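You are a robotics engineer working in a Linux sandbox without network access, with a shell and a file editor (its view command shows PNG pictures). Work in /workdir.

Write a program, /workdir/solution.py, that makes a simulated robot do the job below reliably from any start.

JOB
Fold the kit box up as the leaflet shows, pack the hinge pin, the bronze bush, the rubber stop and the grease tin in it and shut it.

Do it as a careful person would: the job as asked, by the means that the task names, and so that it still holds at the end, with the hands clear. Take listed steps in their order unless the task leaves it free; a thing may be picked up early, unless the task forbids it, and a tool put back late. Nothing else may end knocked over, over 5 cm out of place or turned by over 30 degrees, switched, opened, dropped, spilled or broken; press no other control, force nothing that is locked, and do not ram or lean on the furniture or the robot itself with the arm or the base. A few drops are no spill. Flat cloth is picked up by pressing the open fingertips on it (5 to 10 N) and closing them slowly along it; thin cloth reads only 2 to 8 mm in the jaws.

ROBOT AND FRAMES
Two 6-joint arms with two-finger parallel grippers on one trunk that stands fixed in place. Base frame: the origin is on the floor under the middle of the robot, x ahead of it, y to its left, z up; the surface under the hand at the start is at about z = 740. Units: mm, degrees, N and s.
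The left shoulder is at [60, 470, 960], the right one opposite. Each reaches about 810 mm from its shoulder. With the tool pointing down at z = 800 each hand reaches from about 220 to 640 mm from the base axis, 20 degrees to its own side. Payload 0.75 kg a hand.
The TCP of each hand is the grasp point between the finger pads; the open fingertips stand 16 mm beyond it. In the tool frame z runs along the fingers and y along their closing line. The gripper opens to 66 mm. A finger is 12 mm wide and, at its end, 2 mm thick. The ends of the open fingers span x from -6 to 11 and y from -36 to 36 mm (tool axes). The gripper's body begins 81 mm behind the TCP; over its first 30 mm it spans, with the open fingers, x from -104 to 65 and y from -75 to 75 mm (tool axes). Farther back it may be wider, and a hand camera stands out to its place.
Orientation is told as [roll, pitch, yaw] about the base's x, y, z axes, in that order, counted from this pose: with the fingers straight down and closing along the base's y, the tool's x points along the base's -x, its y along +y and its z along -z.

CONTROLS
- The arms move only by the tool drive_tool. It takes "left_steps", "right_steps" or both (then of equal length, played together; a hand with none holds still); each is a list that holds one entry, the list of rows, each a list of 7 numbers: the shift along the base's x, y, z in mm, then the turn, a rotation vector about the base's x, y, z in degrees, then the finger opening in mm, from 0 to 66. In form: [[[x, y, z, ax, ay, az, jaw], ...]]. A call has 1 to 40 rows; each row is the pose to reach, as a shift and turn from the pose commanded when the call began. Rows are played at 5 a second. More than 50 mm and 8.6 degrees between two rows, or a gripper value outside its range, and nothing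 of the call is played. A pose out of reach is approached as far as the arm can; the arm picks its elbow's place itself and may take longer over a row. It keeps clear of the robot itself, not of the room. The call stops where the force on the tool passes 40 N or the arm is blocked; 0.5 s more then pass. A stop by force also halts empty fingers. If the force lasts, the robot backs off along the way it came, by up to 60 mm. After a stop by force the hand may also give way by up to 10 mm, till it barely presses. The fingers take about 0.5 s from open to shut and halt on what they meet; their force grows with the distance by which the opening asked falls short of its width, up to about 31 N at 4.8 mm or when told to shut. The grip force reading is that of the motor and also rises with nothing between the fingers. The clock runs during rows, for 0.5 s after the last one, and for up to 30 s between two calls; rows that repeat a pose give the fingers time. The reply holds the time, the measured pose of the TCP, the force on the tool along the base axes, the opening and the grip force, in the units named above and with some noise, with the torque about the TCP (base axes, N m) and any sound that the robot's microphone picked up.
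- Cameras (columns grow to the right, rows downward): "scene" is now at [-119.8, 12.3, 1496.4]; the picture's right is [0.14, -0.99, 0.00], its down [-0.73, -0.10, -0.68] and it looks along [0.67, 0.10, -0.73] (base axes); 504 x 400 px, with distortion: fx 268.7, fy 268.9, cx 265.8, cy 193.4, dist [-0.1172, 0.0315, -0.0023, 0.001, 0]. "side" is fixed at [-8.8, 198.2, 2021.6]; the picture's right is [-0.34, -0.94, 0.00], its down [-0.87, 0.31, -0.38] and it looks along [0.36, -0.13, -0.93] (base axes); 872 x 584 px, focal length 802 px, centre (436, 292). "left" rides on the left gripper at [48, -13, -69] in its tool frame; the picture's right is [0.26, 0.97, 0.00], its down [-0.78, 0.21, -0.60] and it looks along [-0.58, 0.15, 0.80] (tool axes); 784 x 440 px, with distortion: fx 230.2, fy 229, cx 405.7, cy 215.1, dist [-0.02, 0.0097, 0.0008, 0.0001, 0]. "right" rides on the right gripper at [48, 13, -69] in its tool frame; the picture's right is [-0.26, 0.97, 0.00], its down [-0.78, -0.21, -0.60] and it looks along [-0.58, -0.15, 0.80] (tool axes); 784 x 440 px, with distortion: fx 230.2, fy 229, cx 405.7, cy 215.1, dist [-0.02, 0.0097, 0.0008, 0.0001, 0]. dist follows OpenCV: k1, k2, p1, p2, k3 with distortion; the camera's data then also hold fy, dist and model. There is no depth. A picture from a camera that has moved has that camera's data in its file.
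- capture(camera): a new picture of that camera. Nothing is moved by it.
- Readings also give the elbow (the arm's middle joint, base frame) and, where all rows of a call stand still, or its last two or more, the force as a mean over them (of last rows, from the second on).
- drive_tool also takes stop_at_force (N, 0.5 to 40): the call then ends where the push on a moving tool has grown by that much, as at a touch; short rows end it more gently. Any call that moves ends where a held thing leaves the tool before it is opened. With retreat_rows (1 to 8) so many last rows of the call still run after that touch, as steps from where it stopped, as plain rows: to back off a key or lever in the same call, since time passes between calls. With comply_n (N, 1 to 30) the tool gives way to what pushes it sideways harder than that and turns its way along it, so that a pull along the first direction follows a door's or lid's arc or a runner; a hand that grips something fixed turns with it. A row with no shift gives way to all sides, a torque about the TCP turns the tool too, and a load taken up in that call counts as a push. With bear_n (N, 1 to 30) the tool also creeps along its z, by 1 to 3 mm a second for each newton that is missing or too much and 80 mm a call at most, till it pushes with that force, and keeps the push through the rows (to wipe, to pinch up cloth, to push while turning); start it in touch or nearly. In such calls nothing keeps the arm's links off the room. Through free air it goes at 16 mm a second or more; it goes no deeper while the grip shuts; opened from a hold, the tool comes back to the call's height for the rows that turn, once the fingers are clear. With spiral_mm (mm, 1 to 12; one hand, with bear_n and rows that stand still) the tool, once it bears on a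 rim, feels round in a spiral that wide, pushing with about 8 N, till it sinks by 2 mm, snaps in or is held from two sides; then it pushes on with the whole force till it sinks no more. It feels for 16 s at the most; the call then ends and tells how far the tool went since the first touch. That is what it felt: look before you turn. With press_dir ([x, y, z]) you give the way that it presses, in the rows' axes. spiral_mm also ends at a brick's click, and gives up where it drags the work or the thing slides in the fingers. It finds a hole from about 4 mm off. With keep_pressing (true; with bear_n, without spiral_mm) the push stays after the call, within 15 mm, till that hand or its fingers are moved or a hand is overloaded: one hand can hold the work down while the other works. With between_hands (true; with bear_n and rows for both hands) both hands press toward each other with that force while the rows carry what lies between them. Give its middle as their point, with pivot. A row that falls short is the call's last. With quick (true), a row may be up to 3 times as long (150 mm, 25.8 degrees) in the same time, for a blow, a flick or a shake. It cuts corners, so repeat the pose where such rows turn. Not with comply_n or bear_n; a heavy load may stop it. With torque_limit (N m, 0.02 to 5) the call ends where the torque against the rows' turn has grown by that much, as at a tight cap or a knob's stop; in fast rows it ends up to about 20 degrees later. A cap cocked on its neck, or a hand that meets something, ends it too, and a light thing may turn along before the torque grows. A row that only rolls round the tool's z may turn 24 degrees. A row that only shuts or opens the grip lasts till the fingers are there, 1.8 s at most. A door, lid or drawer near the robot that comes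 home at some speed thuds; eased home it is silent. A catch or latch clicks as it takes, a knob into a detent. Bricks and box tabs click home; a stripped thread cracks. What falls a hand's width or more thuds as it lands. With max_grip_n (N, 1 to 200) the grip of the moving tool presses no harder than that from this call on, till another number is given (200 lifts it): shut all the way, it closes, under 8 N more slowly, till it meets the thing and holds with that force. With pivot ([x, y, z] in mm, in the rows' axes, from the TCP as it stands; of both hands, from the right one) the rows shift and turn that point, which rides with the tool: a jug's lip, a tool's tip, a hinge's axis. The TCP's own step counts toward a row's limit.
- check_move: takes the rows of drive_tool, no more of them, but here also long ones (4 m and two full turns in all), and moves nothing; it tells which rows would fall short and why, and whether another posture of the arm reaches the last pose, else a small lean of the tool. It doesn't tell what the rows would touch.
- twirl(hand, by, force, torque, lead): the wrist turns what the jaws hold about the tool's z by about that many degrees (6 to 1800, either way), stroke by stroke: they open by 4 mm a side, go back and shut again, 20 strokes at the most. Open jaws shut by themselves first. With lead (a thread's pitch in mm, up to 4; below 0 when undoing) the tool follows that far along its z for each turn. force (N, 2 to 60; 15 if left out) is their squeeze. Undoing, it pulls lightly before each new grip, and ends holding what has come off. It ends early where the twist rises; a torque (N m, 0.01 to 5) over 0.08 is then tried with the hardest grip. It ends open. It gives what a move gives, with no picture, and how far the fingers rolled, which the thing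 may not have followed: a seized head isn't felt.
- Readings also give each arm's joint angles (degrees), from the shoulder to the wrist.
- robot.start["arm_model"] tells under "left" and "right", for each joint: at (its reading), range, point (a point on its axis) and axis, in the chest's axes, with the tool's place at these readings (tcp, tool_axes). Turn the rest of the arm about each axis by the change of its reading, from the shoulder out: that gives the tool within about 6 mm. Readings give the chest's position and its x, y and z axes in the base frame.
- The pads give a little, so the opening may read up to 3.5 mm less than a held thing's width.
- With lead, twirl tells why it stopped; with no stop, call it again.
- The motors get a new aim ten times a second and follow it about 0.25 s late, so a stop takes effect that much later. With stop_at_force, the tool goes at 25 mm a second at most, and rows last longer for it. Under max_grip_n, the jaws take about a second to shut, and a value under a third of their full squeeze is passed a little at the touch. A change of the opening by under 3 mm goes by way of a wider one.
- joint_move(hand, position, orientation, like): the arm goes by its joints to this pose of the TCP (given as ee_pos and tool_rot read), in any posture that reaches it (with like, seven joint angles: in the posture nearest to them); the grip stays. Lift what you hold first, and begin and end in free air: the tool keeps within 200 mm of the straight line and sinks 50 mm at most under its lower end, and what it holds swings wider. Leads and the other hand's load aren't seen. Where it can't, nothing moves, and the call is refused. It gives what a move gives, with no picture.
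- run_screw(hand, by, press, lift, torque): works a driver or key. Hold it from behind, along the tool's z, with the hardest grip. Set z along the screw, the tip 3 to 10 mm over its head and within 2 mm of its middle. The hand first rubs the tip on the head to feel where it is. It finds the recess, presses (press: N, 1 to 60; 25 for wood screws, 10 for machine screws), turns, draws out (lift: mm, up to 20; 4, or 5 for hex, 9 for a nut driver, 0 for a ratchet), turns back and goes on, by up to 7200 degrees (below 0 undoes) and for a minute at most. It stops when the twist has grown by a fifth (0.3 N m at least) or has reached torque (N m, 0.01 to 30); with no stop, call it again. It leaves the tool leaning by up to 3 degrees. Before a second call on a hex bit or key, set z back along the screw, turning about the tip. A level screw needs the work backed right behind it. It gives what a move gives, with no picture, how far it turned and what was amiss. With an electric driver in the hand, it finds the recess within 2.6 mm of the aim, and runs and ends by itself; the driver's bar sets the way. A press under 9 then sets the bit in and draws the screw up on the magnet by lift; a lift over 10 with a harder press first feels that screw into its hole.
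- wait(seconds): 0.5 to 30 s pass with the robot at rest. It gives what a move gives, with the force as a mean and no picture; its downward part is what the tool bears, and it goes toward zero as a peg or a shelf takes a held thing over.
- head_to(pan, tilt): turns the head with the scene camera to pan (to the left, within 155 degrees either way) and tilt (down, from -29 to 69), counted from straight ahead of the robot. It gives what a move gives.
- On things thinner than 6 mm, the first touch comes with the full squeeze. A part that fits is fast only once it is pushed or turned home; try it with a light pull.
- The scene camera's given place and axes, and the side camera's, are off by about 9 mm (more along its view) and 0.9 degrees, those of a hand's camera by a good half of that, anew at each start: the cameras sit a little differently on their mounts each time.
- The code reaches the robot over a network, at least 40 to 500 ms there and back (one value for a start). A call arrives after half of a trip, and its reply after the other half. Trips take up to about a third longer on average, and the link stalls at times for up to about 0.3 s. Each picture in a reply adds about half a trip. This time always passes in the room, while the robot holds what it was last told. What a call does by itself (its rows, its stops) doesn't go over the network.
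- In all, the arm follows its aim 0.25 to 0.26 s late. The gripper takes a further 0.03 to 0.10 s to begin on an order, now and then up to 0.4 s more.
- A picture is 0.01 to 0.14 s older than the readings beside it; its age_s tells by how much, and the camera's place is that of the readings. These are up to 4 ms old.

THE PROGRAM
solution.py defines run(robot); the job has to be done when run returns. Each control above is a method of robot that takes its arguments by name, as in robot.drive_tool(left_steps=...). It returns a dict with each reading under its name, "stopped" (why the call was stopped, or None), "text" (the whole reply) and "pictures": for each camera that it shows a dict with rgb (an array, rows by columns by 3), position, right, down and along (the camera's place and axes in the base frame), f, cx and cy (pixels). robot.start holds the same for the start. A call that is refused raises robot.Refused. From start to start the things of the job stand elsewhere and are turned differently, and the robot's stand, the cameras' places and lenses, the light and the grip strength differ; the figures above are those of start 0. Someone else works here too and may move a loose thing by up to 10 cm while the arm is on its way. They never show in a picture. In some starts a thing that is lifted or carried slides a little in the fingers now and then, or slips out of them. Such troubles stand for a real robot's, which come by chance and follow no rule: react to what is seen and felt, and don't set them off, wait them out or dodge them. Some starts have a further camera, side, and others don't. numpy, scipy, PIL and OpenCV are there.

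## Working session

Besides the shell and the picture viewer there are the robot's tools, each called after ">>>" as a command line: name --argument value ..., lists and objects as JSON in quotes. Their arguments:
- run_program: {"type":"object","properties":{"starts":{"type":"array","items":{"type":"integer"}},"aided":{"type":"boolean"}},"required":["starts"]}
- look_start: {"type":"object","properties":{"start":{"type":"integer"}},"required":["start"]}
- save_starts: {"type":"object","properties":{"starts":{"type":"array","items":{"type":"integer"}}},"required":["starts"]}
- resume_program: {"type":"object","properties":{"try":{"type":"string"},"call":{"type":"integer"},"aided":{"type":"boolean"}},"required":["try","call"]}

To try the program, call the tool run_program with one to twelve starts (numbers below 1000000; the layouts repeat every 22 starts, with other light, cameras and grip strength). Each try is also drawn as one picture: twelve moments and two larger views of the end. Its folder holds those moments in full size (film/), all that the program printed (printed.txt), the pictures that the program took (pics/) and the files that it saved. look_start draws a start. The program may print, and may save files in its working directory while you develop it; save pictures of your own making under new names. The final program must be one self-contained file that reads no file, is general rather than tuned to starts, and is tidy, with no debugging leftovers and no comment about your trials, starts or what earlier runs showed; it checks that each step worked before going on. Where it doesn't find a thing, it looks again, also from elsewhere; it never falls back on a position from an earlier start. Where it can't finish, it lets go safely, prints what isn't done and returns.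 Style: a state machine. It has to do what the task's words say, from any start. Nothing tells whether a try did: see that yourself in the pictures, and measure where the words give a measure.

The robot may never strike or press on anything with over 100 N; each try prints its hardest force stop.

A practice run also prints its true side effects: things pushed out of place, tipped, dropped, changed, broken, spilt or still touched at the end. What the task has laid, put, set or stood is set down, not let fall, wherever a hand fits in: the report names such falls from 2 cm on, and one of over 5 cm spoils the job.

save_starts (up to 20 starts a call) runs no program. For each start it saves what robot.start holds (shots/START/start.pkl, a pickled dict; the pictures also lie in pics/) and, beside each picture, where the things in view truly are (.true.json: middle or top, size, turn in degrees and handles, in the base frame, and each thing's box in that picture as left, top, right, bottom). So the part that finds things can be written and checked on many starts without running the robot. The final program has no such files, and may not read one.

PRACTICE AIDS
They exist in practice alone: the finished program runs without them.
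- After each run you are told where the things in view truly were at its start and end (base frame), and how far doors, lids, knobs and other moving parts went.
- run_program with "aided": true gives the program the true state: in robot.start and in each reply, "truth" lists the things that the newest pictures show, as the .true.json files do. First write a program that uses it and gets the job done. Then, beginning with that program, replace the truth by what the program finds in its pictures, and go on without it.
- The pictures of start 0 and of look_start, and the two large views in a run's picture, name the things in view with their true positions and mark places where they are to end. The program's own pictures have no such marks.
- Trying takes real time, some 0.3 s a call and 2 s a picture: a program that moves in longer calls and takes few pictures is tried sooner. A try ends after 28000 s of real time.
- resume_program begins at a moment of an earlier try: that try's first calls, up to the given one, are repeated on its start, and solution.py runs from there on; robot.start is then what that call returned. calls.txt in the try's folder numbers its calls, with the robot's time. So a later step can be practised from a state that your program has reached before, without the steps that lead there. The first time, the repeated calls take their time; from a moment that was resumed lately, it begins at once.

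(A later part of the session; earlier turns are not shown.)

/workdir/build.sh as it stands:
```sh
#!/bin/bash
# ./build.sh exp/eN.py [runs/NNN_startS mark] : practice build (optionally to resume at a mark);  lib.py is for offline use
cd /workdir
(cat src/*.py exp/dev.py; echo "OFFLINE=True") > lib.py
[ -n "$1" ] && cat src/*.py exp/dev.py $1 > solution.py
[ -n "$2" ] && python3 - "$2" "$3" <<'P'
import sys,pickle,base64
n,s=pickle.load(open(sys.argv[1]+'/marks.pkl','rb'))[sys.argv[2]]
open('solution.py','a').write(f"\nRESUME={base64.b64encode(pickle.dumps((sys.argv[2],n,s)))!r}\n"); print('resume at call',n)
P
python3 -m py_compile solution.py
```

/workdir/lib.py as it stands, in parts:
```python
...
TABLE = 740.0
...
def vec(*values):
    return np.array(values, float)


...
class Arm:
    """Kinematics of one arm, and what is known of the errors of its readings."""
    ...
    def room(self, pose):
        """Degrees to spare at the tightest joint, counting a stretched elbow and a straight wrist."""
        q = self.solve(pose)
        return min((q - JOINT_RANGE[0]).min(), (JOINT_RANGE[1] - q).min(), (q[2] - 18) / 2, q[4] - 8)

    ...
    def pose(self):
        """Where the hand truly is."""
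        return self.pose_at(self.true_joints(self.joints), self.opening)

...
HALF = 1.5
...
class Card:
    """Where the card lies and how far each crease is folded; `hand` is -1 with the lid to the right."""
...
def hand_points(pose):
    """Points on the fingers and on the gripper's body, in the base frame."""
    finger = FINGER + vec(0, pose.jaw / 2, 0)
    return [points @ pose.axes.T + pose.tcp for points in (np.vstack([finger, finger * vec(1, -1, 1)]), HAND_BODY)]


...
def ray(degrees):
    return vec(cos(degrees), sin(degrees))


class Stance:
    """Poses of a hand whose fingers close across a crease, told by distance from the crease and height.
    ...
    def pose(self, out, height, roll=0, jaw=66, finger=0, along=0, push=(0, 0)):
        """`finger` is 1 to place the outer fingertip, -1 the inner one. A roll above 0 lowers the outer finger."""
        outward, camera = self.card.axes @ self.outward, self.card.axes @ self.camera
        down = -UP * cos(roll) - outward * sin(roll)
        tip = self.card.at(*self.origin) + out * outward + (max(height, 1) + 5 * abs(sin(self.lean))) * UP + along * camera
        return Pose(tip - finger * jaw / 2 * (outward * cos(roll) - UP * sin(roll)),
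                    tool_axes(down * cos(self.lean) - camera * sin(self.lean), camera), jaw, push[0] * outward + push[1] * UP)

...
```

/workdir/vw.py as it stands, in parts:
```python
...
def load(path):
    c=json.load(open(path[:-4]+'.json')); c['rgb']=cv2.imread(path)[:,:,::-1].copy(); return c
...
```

```bash
cd /workdir; ls pics | head -50; ls runs | tail -12; cat runs/048_start10/notes.txt | tail -40; cat shots/10/pics/000_scene.true.json | head -c 5000
```

```text
a.png
b.png
leaf.png
m_scene0.png
m_scene1.png
m_side0.png
m_side1.png
v.png
037_start10
038_start10
039_start10
040_start10
041_start10
042_start10
043_start10
044_start10
045_start10
046_start10
047_start10
048_start10
== shut @584 t=0 #584 box 402,-45,0 fbe=101 ffe=90 fs=89 flap=104 front=90 inner=98 nbe=98 ns=89 nw=97 rim=81
  . [181.  13.  -0.] j0 m[-0.  1. -1.] p[-0. -0.  1.] #599 box 402,-45,0 back=8 lid=10
  . [155.  83.   2.] j0 m[2. 2. 0.] p[ 0. -1.  1.] #600 box 402,-45,0 back=12 lid=23
  . [116. 126.   0.] j0 m[ 0.  1. -0.] p[ 0. -1.  0.] #601 box 402,-45,0 back=18 lid=41
  . [ 69. 147.   2.] j0 m[ 2. -0.  1.] p[-0. -1. -0.] #602 box 402,-45,0 back=23 lid=56
  . [ 25. 148.   1.] j0 m[ 1. -1.  1.] p[ 1. -1. -1.] #603 box 402,-45,0 fw=99 lid=74
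== shut2 @616 t=1093.8 #616 box 402,-79,3 back=6 fs=89 fw=99 flap=104 front=90 inner=98 lid=28 ns=89 nw=97 rim=81
  . [66.  2.  7.] j0 m[7. 4. 2.] p[0. 0. 0.] #617 box 401,-141,4 
  . [47.  2.  4.] j0 m[4. 3. 1.] p[-0.  2.  2.] #618 box 403,-160,4 
  . [35.  4.  5.] j0 m[ 5.  5. -0.] p[-1.  4.  5.] #619 box 404,-170,4 
  . [30. 19.  7.] j0 m[ 7.  7. -4.] p[-1.  5.  9.] #620 box 404,-171,4 
  . [24. 34.  5.] j0 m[ 5.  9. -9.] p[-2.  5.  9.] #621 box 404,-171,4 back=8
  . [22. 34.  5.] j0 m[ 5.  4. -1.] p[-1.  5.  5.] #622 box 404,-171,4 
  . [16. 36.  2.] j0 m[2. 0. 2.] p[-1.  5.  4.] #623 box 405,-174,4 lid=29
  . [-15.  39.  26.] j0 m[26. 18. -1.] p[-0. -4.  0.] #625 box 402,-191,7 lid=33
  . [ 9. 26. -4.] j65 m[-5. -6. 10.] p[ 0.  5. -0.] #626 box 407,-187,3 TILT 4 back=13 lid=42
  . [ 7. 32. -4.] j65 m[-5. -5.  4.] p[-1.  7.  4.] #627 box 407,-188,4 TILT 3 lid=50
  . [ 3. 38. -1.] j65 m[-2. -1. -2.] p[-2.  6.  5.] #628 box 406,-189,4 TILT 2 back=16 lid=57
  . [ 2. 36.  0.] j65 m[-0. -1.  0.] p[-1.  5.  3.] #629 box 406,-191,4 lid=62
  . [ 1. 35.  3.] j65 m[3. 0. 1.] p[-1.  5.  3.] #630 box 406,-190,4 lid=67
  . [ 2. 37.  1.] j65 m[ 0. -1. -1.] p[-1.  5.  4.] #631 box 406,-191,4 lid=71
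  . [ 1. 38. -0.] j65 m[-1.  1. -2.] p[-0.  4.  2.] #632 box 406,-190,4 back=10 lid=82
  . [ 1. 39. -1.] j65 m[-1.  1. -3.] p[-0.  4.  2.] #633 box 406,-190,4 back=4 lid=92
  . [ 2. 38. -1.] j65 m[-1.  0. -2.] p[-0.  4.  1.] #634 box 406,-190,4 back=1 lid=97
held [48. 52. -7.] j65 m[-1.  1. -1.] #637 box 407,-190,5 
== end @642 t=1164.2 #642 box 412,-203,6 fbe=102 fs=89 fw=99 flap=104 inner=97 lid=54 nbe=101 ns=89 nw=97 rim=82
#645 box 412,-203,6 fbe=102 fs=89 fw=99 flap=104 front=90 inner=97 lid=54 ns=89 nw=97 rim=82
{"time_s": 0.0, "things": [{"name": "kit box", "centre": [398.0, -78.0, 741.0], "size": [183.0, 153.0, 3.0], "yaw": -6.0, "tilt": 0, "foot_top_z": [740.0, 743.0], "box": [240, 154, 291, 201]}, {"name": "hinge pin", "centre": [347.0, -432.0, 750.0], "size": [84.0, 33.0, 22.0], "yaw": -134.0, "tilt": 2, "foot_top_z": [738.0, 762.0], "box": [363, 171, 391, 189]}, {"name": "kit box inside", "top": [398.0, -76.0, 743.0], "size": [156.0, 116.0], "yaw": -6.0}, {"name": "bronze bush", "centre": [675.0, -194.0, 750.0], "size": [34.0, 34.0, 20.0], "yaw": -173.0, "tilt": 0, "foot_top_z": [740.0, 760.0], "box": [284, 108, 291, 117]}, {"name": "rubber stop", "centre": [344.0, 301.0, 750.0], "size": [52.0, 34.0, 20.0], "yaw": -116.0, "tilt": 0, "foot_top_z": [740.0, 760.0], "box": [133, 192, 153, 208]}, {"name": "grease tin", "centre": [472.0, 345.0, 750.0], "size": [46.0, 46.0, 20.0], "yaw": 21.0, "tilt": 0, "foot_top_z": [740.0, 760.0], "box": [127, 162, 143, 176]}, {"name": "kit box left lid wing", "centre": [314.0, 132.0, 741.0], "handles": [[301.0, 145.0, 741.0]], "moves": "turns", "axis": [0.1, 0.99, 0.0], "pivot": [332.0, 127.0, 741.0], "now": 0.0, "shut_open": [90.0, 0.0], "box": [179, 199, 222, 212]}, {"name": "kit box lid", "centre": [419.0, 118.0, 741.0], "moves":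 "turns", "axis": [0.99, -0.1, 0.0], "pivot": [411.0, 47.0, 741.0], "now": 0.0, "shut_open": [90.0, 0.0], "box": [177, 155, 227, 200]}, {"name": "kit box left back ear", "centre": [293.0, 34.0, 741.0], "handles": [[305.0, 54.0, 741.0]], "moves": "turns", "axis": [0.99, -0.1, 0.0], "pivot": [290.0, 7.0, 741.0], "now": 0.0, "shut_open": [90.0, 0.0], "box": [221, 202, 241, 214]}, {"name": "kit box back wall", "centre": [409.0, 23.0, 741.0], "moves": "turns", "axis": [0.99, -0.1, 0.0], "pivot": [406.0, -2.0, 741.0], "now": -0.0, "shut_open": [90.0, 0.0], "box": [223, 154, 242, 201]}, {"name": "kit box lid flap", "centre": [428.0, 209.0, 741.0], "handles": [[429.0, 222.0, 741.0]], "moves": "turns", "axis": [0.99, -0.1, 0.0], "pivot": [426.0, 189.0, 741.0], "now": 0.0, "shut_open": [90.0, 0.0], "box": [165, 157, 185, 199]}, {"name": "kit box left front ear", "centre": [272.0, -168.0, 741.0], "handles": [[280.0, -191.0, 741.0]], "moves": "turns", "axis": [-0.99, 0.1, 0.0], "pivot": [274.0, -139.0, 741.0], "now": -0.0, "shut_open": [90.0, 0.0], "box": [290, 201, 311, 214]}, {"name": "kit box front wall", "centre": [388.0, -179.0, 741.0], "moves": "turns", "axis": [-0.99, 0.1, 0.0], "pivot": [390.0, -154.0, 741.0], "now": -0.0, "shut_open": [90.0, 0.0], "box": [288, 153, 307, 201]}, {"name": "kit box wall top", "centre": [385.0, -206.0, 741.0], "moves": "turns", "axis": [-0.99, 0.1, 0.0], "pivot": [385.0, -203.0, 741.0], "now": -0.0, "shut_open": [90.0, 0.0], "box": [302, 154, 309, 200]}, {"name": "kit box left side", "centre": [283.0, -66.0, 741.0], "moves": "turns", "axis": [0.1, 0.99, 0.0], "pivot": [307.0, -68.0, 741.0], "now": 0.0, "shut_open": [90.0, 0.0], "box": [240, 200, 291, 215]}, {"name": "kit box inner wall", "centre": [382.0, -234.0, 741.0], "handles": [[380.0, -250.0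, 741.0]], "moves": "turns", "axis": [-0.99, 0.1, 0.0], "pivot": [384.0, -210.0, 741.0], "now": -0.0, "shut_open": [90.0, 0.0], "box": [304, 154, 324, 200]}]}
```

View /workdir/start0/pics/000_side.png

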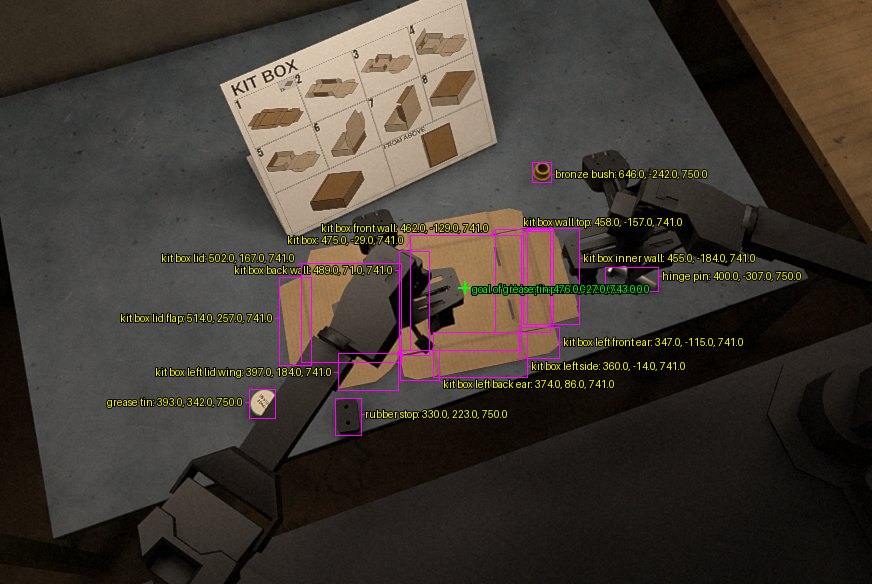

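View /workdir/pics/leaf.png

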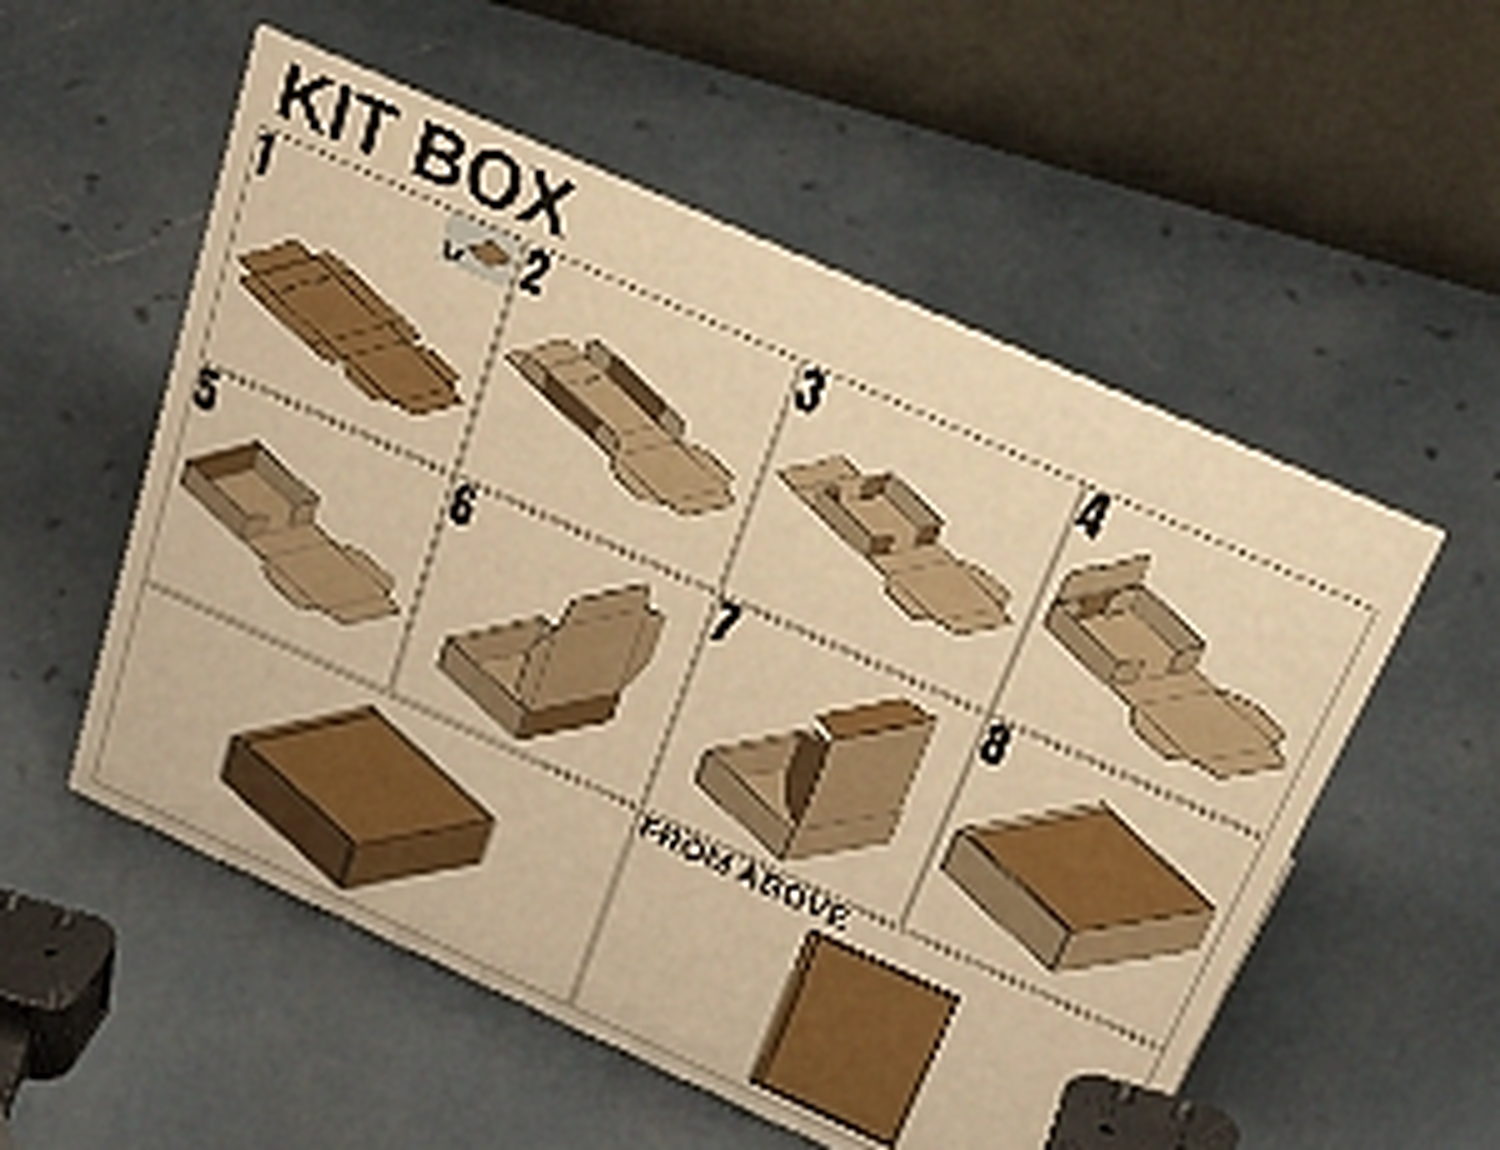

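```bash
cd /workdir; ls runs/048_start10 runs/048_start10/film runs/048_start10/pics
```

```text
runs/048_start10:
calls.pkl
calls.txt
film
film.png
log.pkl
marks.pkl
notes.txt
pics
printed.txt
solution.py

runs/048_start10/film:
00_809s.png
01_857s.png
02_857s.png
03_909s.png
04_960s.png
05_960s.png
06_1021s.png
07_1021s.png
08_1078s.png
09_1152s.png
10_1152s.png
11_1176s.png

runs/048_start10/pics:
655_left.json
655_left.png
656_right.json
656_right.png
683_left.json
683_left.png
684_right.json
684_right.png
703_left.json
703_left.png
704_right.json
704_right.png
713_left.json
713_left.png
714_right.json
714_right.png
```

View /workdir/runs/048_start10/film.png

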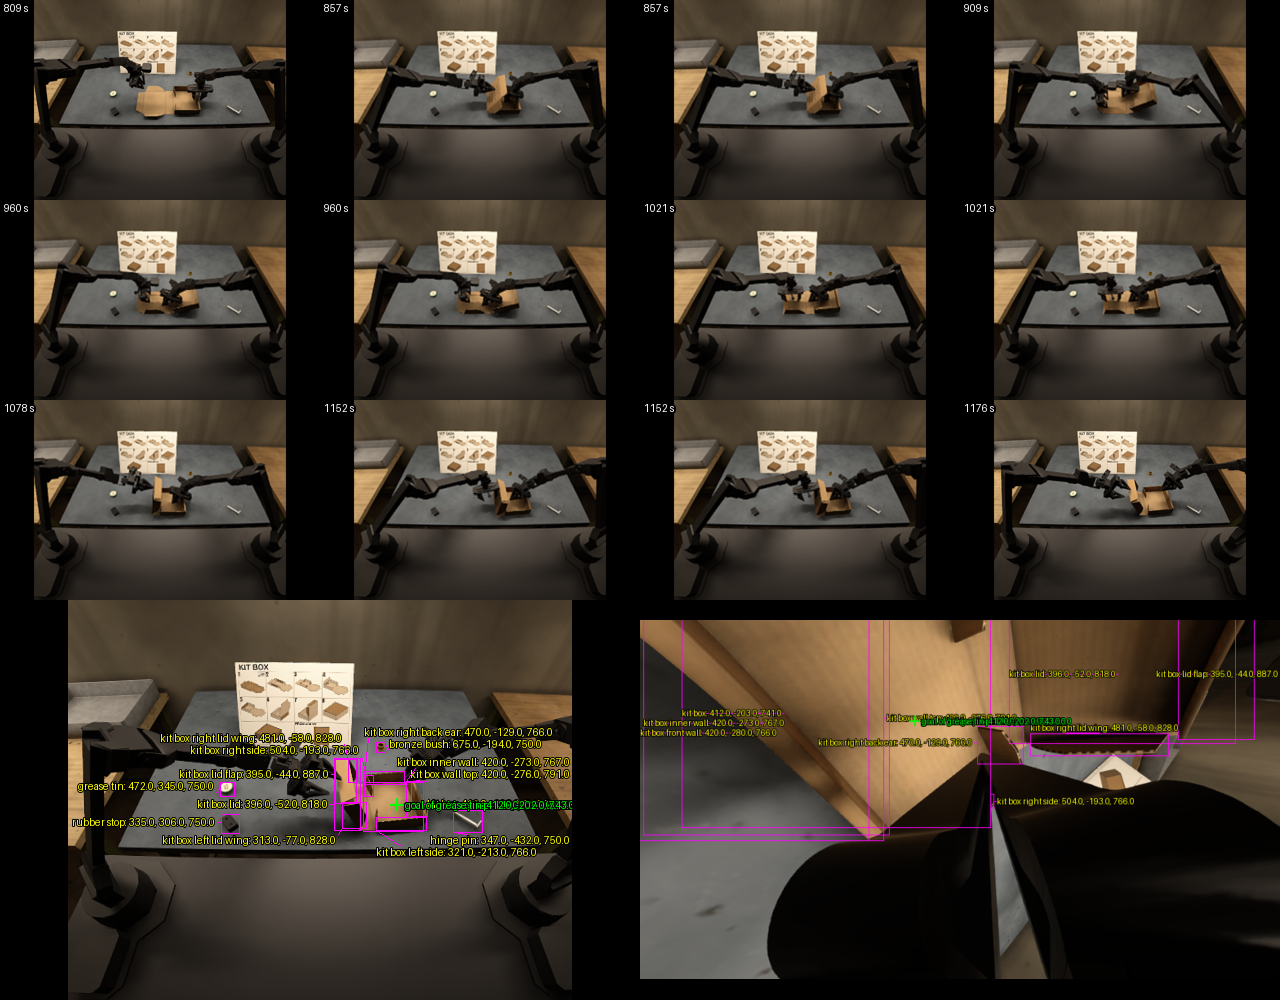

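```bash
cd /workdir; for n in 043 044 046 047; do echo "== $n"; grep -vE "^(cal|left \[|right \[|\[[0-9], [0-9]\])" runs/${n}_start10/notes.txt | sed -E "s/ +/ /g; s/\[ /[/g; s/\. / /g; s/\.\]/]/g" | head -24 | cut -c1-150; done; grep -n "def lift_path" -A12 runs/046_start10/solution.py | head -30
```

```text
== 043
== back @393 t=0 #393 box 420,-23,0 fbe=84 ffe=90 fs=90 front=90 inner=100 nbe=86 nfe=90 rim=79
gripped [204 17 -3] j2 m[-3 -4 -3] #415 box 405,-15,0 flap=49 ns=90
 !call 416: left hand out of reach, approached as far as the arm can: row 31 (row 31: the arm is stretched; short by 12.0 mm and 2.0 degrees)
f reach' in r['text']): raise RuntimeError('stop')
 ^^^^^^^^^^^^^^^^^^^^^^^^^^
RuntimeError: stop

== 044
== back @393 t=0 #393 box 420,-23,0 fbe=84 fs=90 fw=29 front=90 inner=100 nbe=86 ns=90 rim=79
  [228 5 -1] j0 m[-1 -2 -2] p[0 0 0] #414 box 412,-131,0 ffe=90 flap=20
  [225 9 -3] j0 m[-3 -5 2] p[1 -2 -1] #415 box 412,-131,-1 flap=27
  [206 45 -3] j0 m[-3 2 -0] p[1 -3 -1] #416 box 413,-132,-1 back=3 flap=46
  [183 84 -1] j0 m[-1 6 2] p[-2 -0 1] #417 box 413,-132,-1 back=14 flap=27
  [161 117 -4] j0 m[-4 9 3] p[-2 1 2] #418 box 413,-132,-1 back=25 lid=13
  [150 113 -9] j0 m[-9 3 -0] p[-2 1 2] #419 box 413,-132,-1 flap=23 lid=15
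  [108 108 -3] j0 m[-3 7 3] p[-2 1 2] #420 box 413,-132,-1 back=17 lid=40
  [74 111 -8] j0 m[-8 6 5] p[-2 1 2] #421 box 413,-132,-1 back=22 lid=50
  [40 118 -8] j0 m[-8 6 9] p[-2 1 1] #422 box 413,-133,-1 back=26 lid=65
  [10 122 -8] j0 m[-8 7 12] p[-2 1 1] #423 box 413,-133,-1 back=35 lid=73
  [-17 121 -10] j0 m[-10 6 13] p[-2 1 1] #424 box 413,-133,-1 back=38 lid=84
  [-18 121 -10] j0 m[-10 7 13] p[-1 1 1] #425 box 413,-133,-1 
up [-17 121 -9] j0 m[-10 8 13] #428 box 413,-133,-1 
== o_nw @431 t=776.1 #431 box 413,-133,-1 back=17 fbe=85 fs=90 fw=29 front=90 inner=99 lid=46 nbe=86 ns=90 rim=80
over 20.0 [-96 12 0] j66 m[-2 0 -0] #458 box 410,-119,-2 TILT 33 back=14 lid=19 nw=158
rest [-59 27 2] j66 m[-1 -2 -2] #459 box 410,-119,-2 TILT 33 nw=95
== o_fw @462 t=836.9 #462 box 412,-132,-1 back=12 fbe=84 fs=89 fw=28 flap=22 lid=27 nbe=86 ns=90 nw=95 rim=80
over 20.0 [-96 12 3] j66 m[2 -2 0] #492 box 412,-124,0 TILT 25 fw=161 lid=13
rest [-70 36 -5] j66 m[12 7 -8] #493 box 412,-124,0 TILT 25 fw=99
== o_fl @496 t=900.1 #496 box 412,-132,0 back=12 fbe=84 fs=89 fw=96 flap=22 lid=21 nbe=86 ns=90 nw=95 rim=80
over 0.0 [-95 9 -0] j66 m[-0 1 -0] #525 box 412,-131,0 TILT 12 flap=172 lid=0
rest [-79 23 7] j66 m[6 17 5] #526 box 412,-131,0 TILT 12 flap=110
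== drag4 @529 t=971.7 #529 box 412,-132,0 back=13 fbe=84 fs=89 fw=96 front=90 inner=99 lid=9 nbe=86 ns=90 rim=80
== 046
== shut @560 t=0 #560 box 404,-41,0 fbe=102 fs=89 flap=104 front=90 inner=98 nbe=101 ns=89 nw=99 rim=81
lifted [116 161 -10] j2 m[-22 9 5] #578 box 409,-43,-3 fw=98 flap=67 lid=36
  [188 3 -5] j0 m[-5 -3 -2] p[0 -0 1] #589 box 412,-43,-4 flap=85 lid=17
  [140 89 -1] j0 m[-1 7 6] p[-1 -1 0] #590 box 411,-43,-4 lid=27
  [94 99 -5] j0 m[-5 3 8] p[-2 1 2] #591 box 411,-43,-3 TILT 1 back=20 lid=37
  [54 100 -8] j0 m[-8 2 7] p[-2 0 2] #592 box 411,-43,-3 back=23 lid=58
  [24 99 -9] j0 m[-9 1 8] p[-2 0 2] #593 box 411,-43,-3 lid=79
  [1 97 -9] j0 m[-9 -1 8] p[-2 0 1] #594 box 411,-43,-3 back=30 fbe=133 lid=87
  [-4 50 -10] j62 m[-10 5 -12] p[-2 2 1] #595 box 411,-43,-3 back=17 fbe=165 fw=107 lid=127 nw=108
  [-4 50 -11] j63 m[-11 5 -12] p[-2 2 -1] #596 box 411,-43,-3 
  [-5 50 -12] j63 m[-12 6 -13] p[-2 2 -2] #597 box 411,-43,-3 
  [-6 50 -13] j63 m[-12 6 -14] p[-2 2 -3] #598 box 411,-43,-3 back=20
  [-4 51 -22] j64 m[-21 5 -15] p[0 0 -3] #600 box 419,-43,-4 back=18 fbe=164 fw=110 nw=110
  [-3 50 -22] j63 m[-21 4 -14] p[0 0 -12] #601 box 419,-43,-4 
  [-3 49 -23] j64 m[-22 4 -13] p[0 0 -13] #602 box 419,-43,-4 back=21 fw=112
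  [-7 49 -23] j64 m[-22 7 -14] p[0 0 -13] #603 box 419,-43,-4 back=26 fbe=168 nw=112
  [-9 48 -23] j65 m[-22 9 -13] p[0 0 -13] #604 box 419,-42,-4 back=30 fbe=170 fw=113
  [-9 48 -23] j66 m[-22 11 -13] p[0 0 -13] #605 box 419,-42,-4 back=34 fbe=172 nw=114
  [-9 49 -24] j66 m[-22 11 -15] p[0 0 -13] #606 box 419,-42,-4 fw=115
held [-69 64 -14] j66 m[-23 10 -12] #609 box 420,-41,-5 fw=132 inner=101 lid=130 nw=133 rim=78
== end @611 t=1124.0 #611 box 443,-44,-11 back=20 fbe=154 fw=106 flap=85 front=90 inner=101 lid=110 nbe=152 nw=107 rim=78
#614 box 443,-45,-11 back=20 fbe=152 fw=106 flap=85 front=90 inner=101 lid=108 nbe=150 nw=107 rim=78
== 047
== o_nw @450 t=0 #450 box 413,-132,0 fs=89 fw=29 flap=21 front=90 inner=98 ns=89 nw=36 rim=81
  [239 1 8] j0 m[8 -13 2] p[0 0 0] #464 box 413,-132,0 fbe=102 ffe=90 nbe=101
  [229 8 6] j0 m[6 -9 3] p[3 -4 -1] #465 box 413,-132,0 
  [216 39 6] j0 m[6 -8 6] p[3 -4 -1] #466 box 413,-132,0 flap=43
  [191 77 3] j0 m[3 -2 9] p[3 -5 -0] #467 box 413,-133,0 back=12 flap=27
  [168 114 -6] j0 m[-6 2 6] p[3 -4 3] #468 box 413,-133,0 back=23
  [156 112 -5] j0 m[-5 -4 1] p[-1 1 6] #469 box 413,-133,0 back=25 flap=24 lid=15
  [113 106 4] j0 m[4 2 5] p[-2 0 6] #470 box 413,-133,0 back=15 flap=22 lid=40
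  [82 108 -3] j0 m[-3 -2 7] p[-1 0 5] #471 box 413,-133,0 back=20 lid=48
  [48 116 -5] j0 m[-5 -2 11] p[-2 1 5] #472 box 413,-133,0 back=24 lid=64
  [18 118 -5] j0 m[-5 -1 16] p[-2 1 4] #473 box 413,-133,0 back=29 lid=76
  [-9 116 -7] j0 m[-7 -2 19] p[-2 2 3] #474 box 413,-133,0 lid=90
  [-10 115 -7] j0 m[-7 -2 19] p[-2 2 3] #475 box 413,-133,0 
up [-9 115 -7] j0 m[-7 -1 20] #478 box 413,-134,0 lid=92
== o_nw2 @481 t=867.0 #481 box 413,-134,0 back=12 fbe=102 fs=89 front=90 inner=98 lid=50 nbe=101 ns=89 nw=36 rim=81
over 20.0 [-97 11 1] j66 m[-3 -0 1] #509 box 414,-117,0 TILT 34 back=9 lid=25 nw=161
rest [-62 22 -4] j66 m[-4 4 5] #510 box 414,-117,0 TILT 34 nw=97
== o_fw @513 t=918.4 #513 box 417,-132,2 back=8 fbe=102 fs=89 fw=28 flap=22 lid=34 nbe=100 ns=89 nw=97 rim=81
over 20.0 [-96 10 2] j66 m[2 -1 2] #540 box 417,-128,1 TILT 20 fw=165 lid=11 nbe=98
rest [-59 29 -1] j66 m[1 2 -2] #541 box 417,-128,1 TILT 20 fw=99
== o_fl @544 t=969.0 #544 box 416,-133,1 back=8 fbe=102 fs=89 fw=99 flap=22 lid=19 nbe=98 ns=89 nw=97 rim=81
over 0.0 [-95 9 -1] j66 m[-1 1 -1] #572 box 416,-133,1 TILT 8 flap=172 lid=0
rest [-83 21 3] j66 m[2 21 9] #573 box 416,-133,1 TILT 8 flap=137
== drag4 @576 t=1030.4 #576 box 416,-134,1 back=9 fbe=102 fs=89 fw=99 front=90 inner=98 lid=10 nbe=98 ns=89 rim=81
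818:def lift_path(stance, flap):
819-    """The shut fingers get under the flap's edge, carry it up and go on along the lid till the back wall stands."""
820-    poses = [stance.pose(192 + 40 * cos(flap) + ahead, 3, 40, 0) for ahead in (12, -3)]
821-    for back, lid, roll in ((2, 2, 42), (7, 6, 55), (14, 10, 70), (25, 10, 75)):
822-        edge = vec(0, HALF) + 49 * ray(back) + 143 * ray(back + lid) + 40 * ray(back + lid + flap + 3)
823-        poses.append(stance.pose(*(edge - 22 * ray(max(back + lid + flap, 113 - roll))), roll, 0, push=(-1, 1)))
824-    return poses + [lid_pose(stance, back, 9, lever, 75) for back, lever in ((30, 140), (38, 110), (50, 90), (65, 85), (78, 85), (90, 85))]
825-
826-
827-def shut_path(stance, angles):
828-    """The outer finger keeps the back wall up while the hand rolls, so that the inner one folds the lid down."""
829-    poses = []
830-    for angle in angles:
```

```bash
cd /workdir
./build.sh; python3 - <<'P'
import pickle
print({k:v[0] for k,v in pickle.load(open('runs/045_start10/marks.pkl','rb')).items()})
from lib import *
st=pickle.load(open('shots/10/start.pkl','rb'))
arm=Arm('left',st)
def flap_pose(s,back,lid,flap,bite=16,jaw=0):
    tip=vec(0,HALF)+49*ray(back)+143*ray(back+lid)+(40-bite)*ray(back+lid+flap)
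    return s.pose(*tip,90-back-lid-flap,jaw)
for by in (-130,-90,-40):
  for lean in (0,10,20,30):
    c=Card(410,by,0,1); s=Stance(c,'back',0,-U,lean)
    g=s.pose(215,2,35,40,1)
    print(by,lean,'grip room %.0f table %.0f'%(arm.room(g),hand_points(g)[1][:,2].min()-TABLE),[(b,f,round(arm.room(flap_pose(s,b,5,f)))) for b,f in ((0,50),(45,20),(90,0),(90,-20),(90,30),(50,105),(40,105),(30,105))])
P
```

```text
{'back': 393, 'drag3': 442, 'o_nw': 450, 'o_fw': 485, 'o_fl': 516, 'drag4': 548, 'shut': 560}
-130 0 grip room 27 table 50 [(0, 50, 28), (45, 20, 31), (90, 0, -3), (90, -20, -3), (90, 30, -6), (50, 105, -20), (40, 105, -14), (30, 105, -7)]
-130 10 grip room 15 table 47 [(0, 50, 16), (45, 20, 36), (90, 0, -3), (90, -20, -1), (90, 30, -3), (50, 105, -13), (40, 105, -8), (30, 105, -5)]
-130 20 grip room 8 table 42 [(0, 50, 7), (45, 20, 30), (90, 0, -3), (90, -20, 11), (90, 30, -3), (50, 105, -7), (40, 105, -6), (30, 105, -5)]
-130 30 grip room 2 table 34 [(0, 50, 5), (45, 20, 23), (90, 0, -3), (90, -20, 17), (90, 30, -3), (50, 105, -8), (40, 105, -7), (30, 105, 10)]
-90 0 grip room 28 table 50 [(0, 50, 30), (45, 20, 35), (90, 0, -3), (90, -20, 7), (90, 30, -6), (50, 105, -19), (40, 105, -13), (30, 105, -6)]
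-90 10 grip room 17 table 47 [(0, 50, 18), (45, 20, 38), (90, 0, -3), (90, -20, 15), (90, 30, -3), (50, 105, -12), (40, 105, -7), (30, 105, 4)]
-90 20 grip room 12 table 42 [(0, 50, 11), (45, 20, 27), (90, 0, -3), (90, -20, 20), (90, 30, -3), (50, 105, -7), (40, 105, -6), (30, 105, 14)]
-90 30 grip room 10 table 34 [(0, 50, 14), (45, 20, 19), (90, 0, 4), (90, -20, 24), (90, 30, -3), (50, 105, -8), (40, 105, 9), (30, 105, 19)]
-40 0 grip room 31 table 50 [(0, 50, 32), (45, 20, 39), (90, 0, -3), (90, -20, 19), (90, 30, -6), (50, 105, -17), (40, 105, -11), (30, 105, 9)]
-40 10 grip room 21 table 47 [(0, 50, 22), (45, 20, 37), (90, 0, 3), (90, -20, 24), (90, 30, -3), (50, 105, -10), (40, 105, 3), (30, 105, 19)]
-40 20 grip room 16 table 42 [(0, 50, 15), (45, 20, 25), (90, 0, 13), (90, -20, 28), (90, 30, -3), (50, 105, -2), (40, 105, 14), (30, 105, 24)]
-40 30 grip room 21 table 34 [(0, 50, 19), (45, 20, 15), (90, 0, 20), (90, -20, 32), (90, 30, -3), (50, 105, 10), (40, 105, 21), (30, 105, 28)]
```

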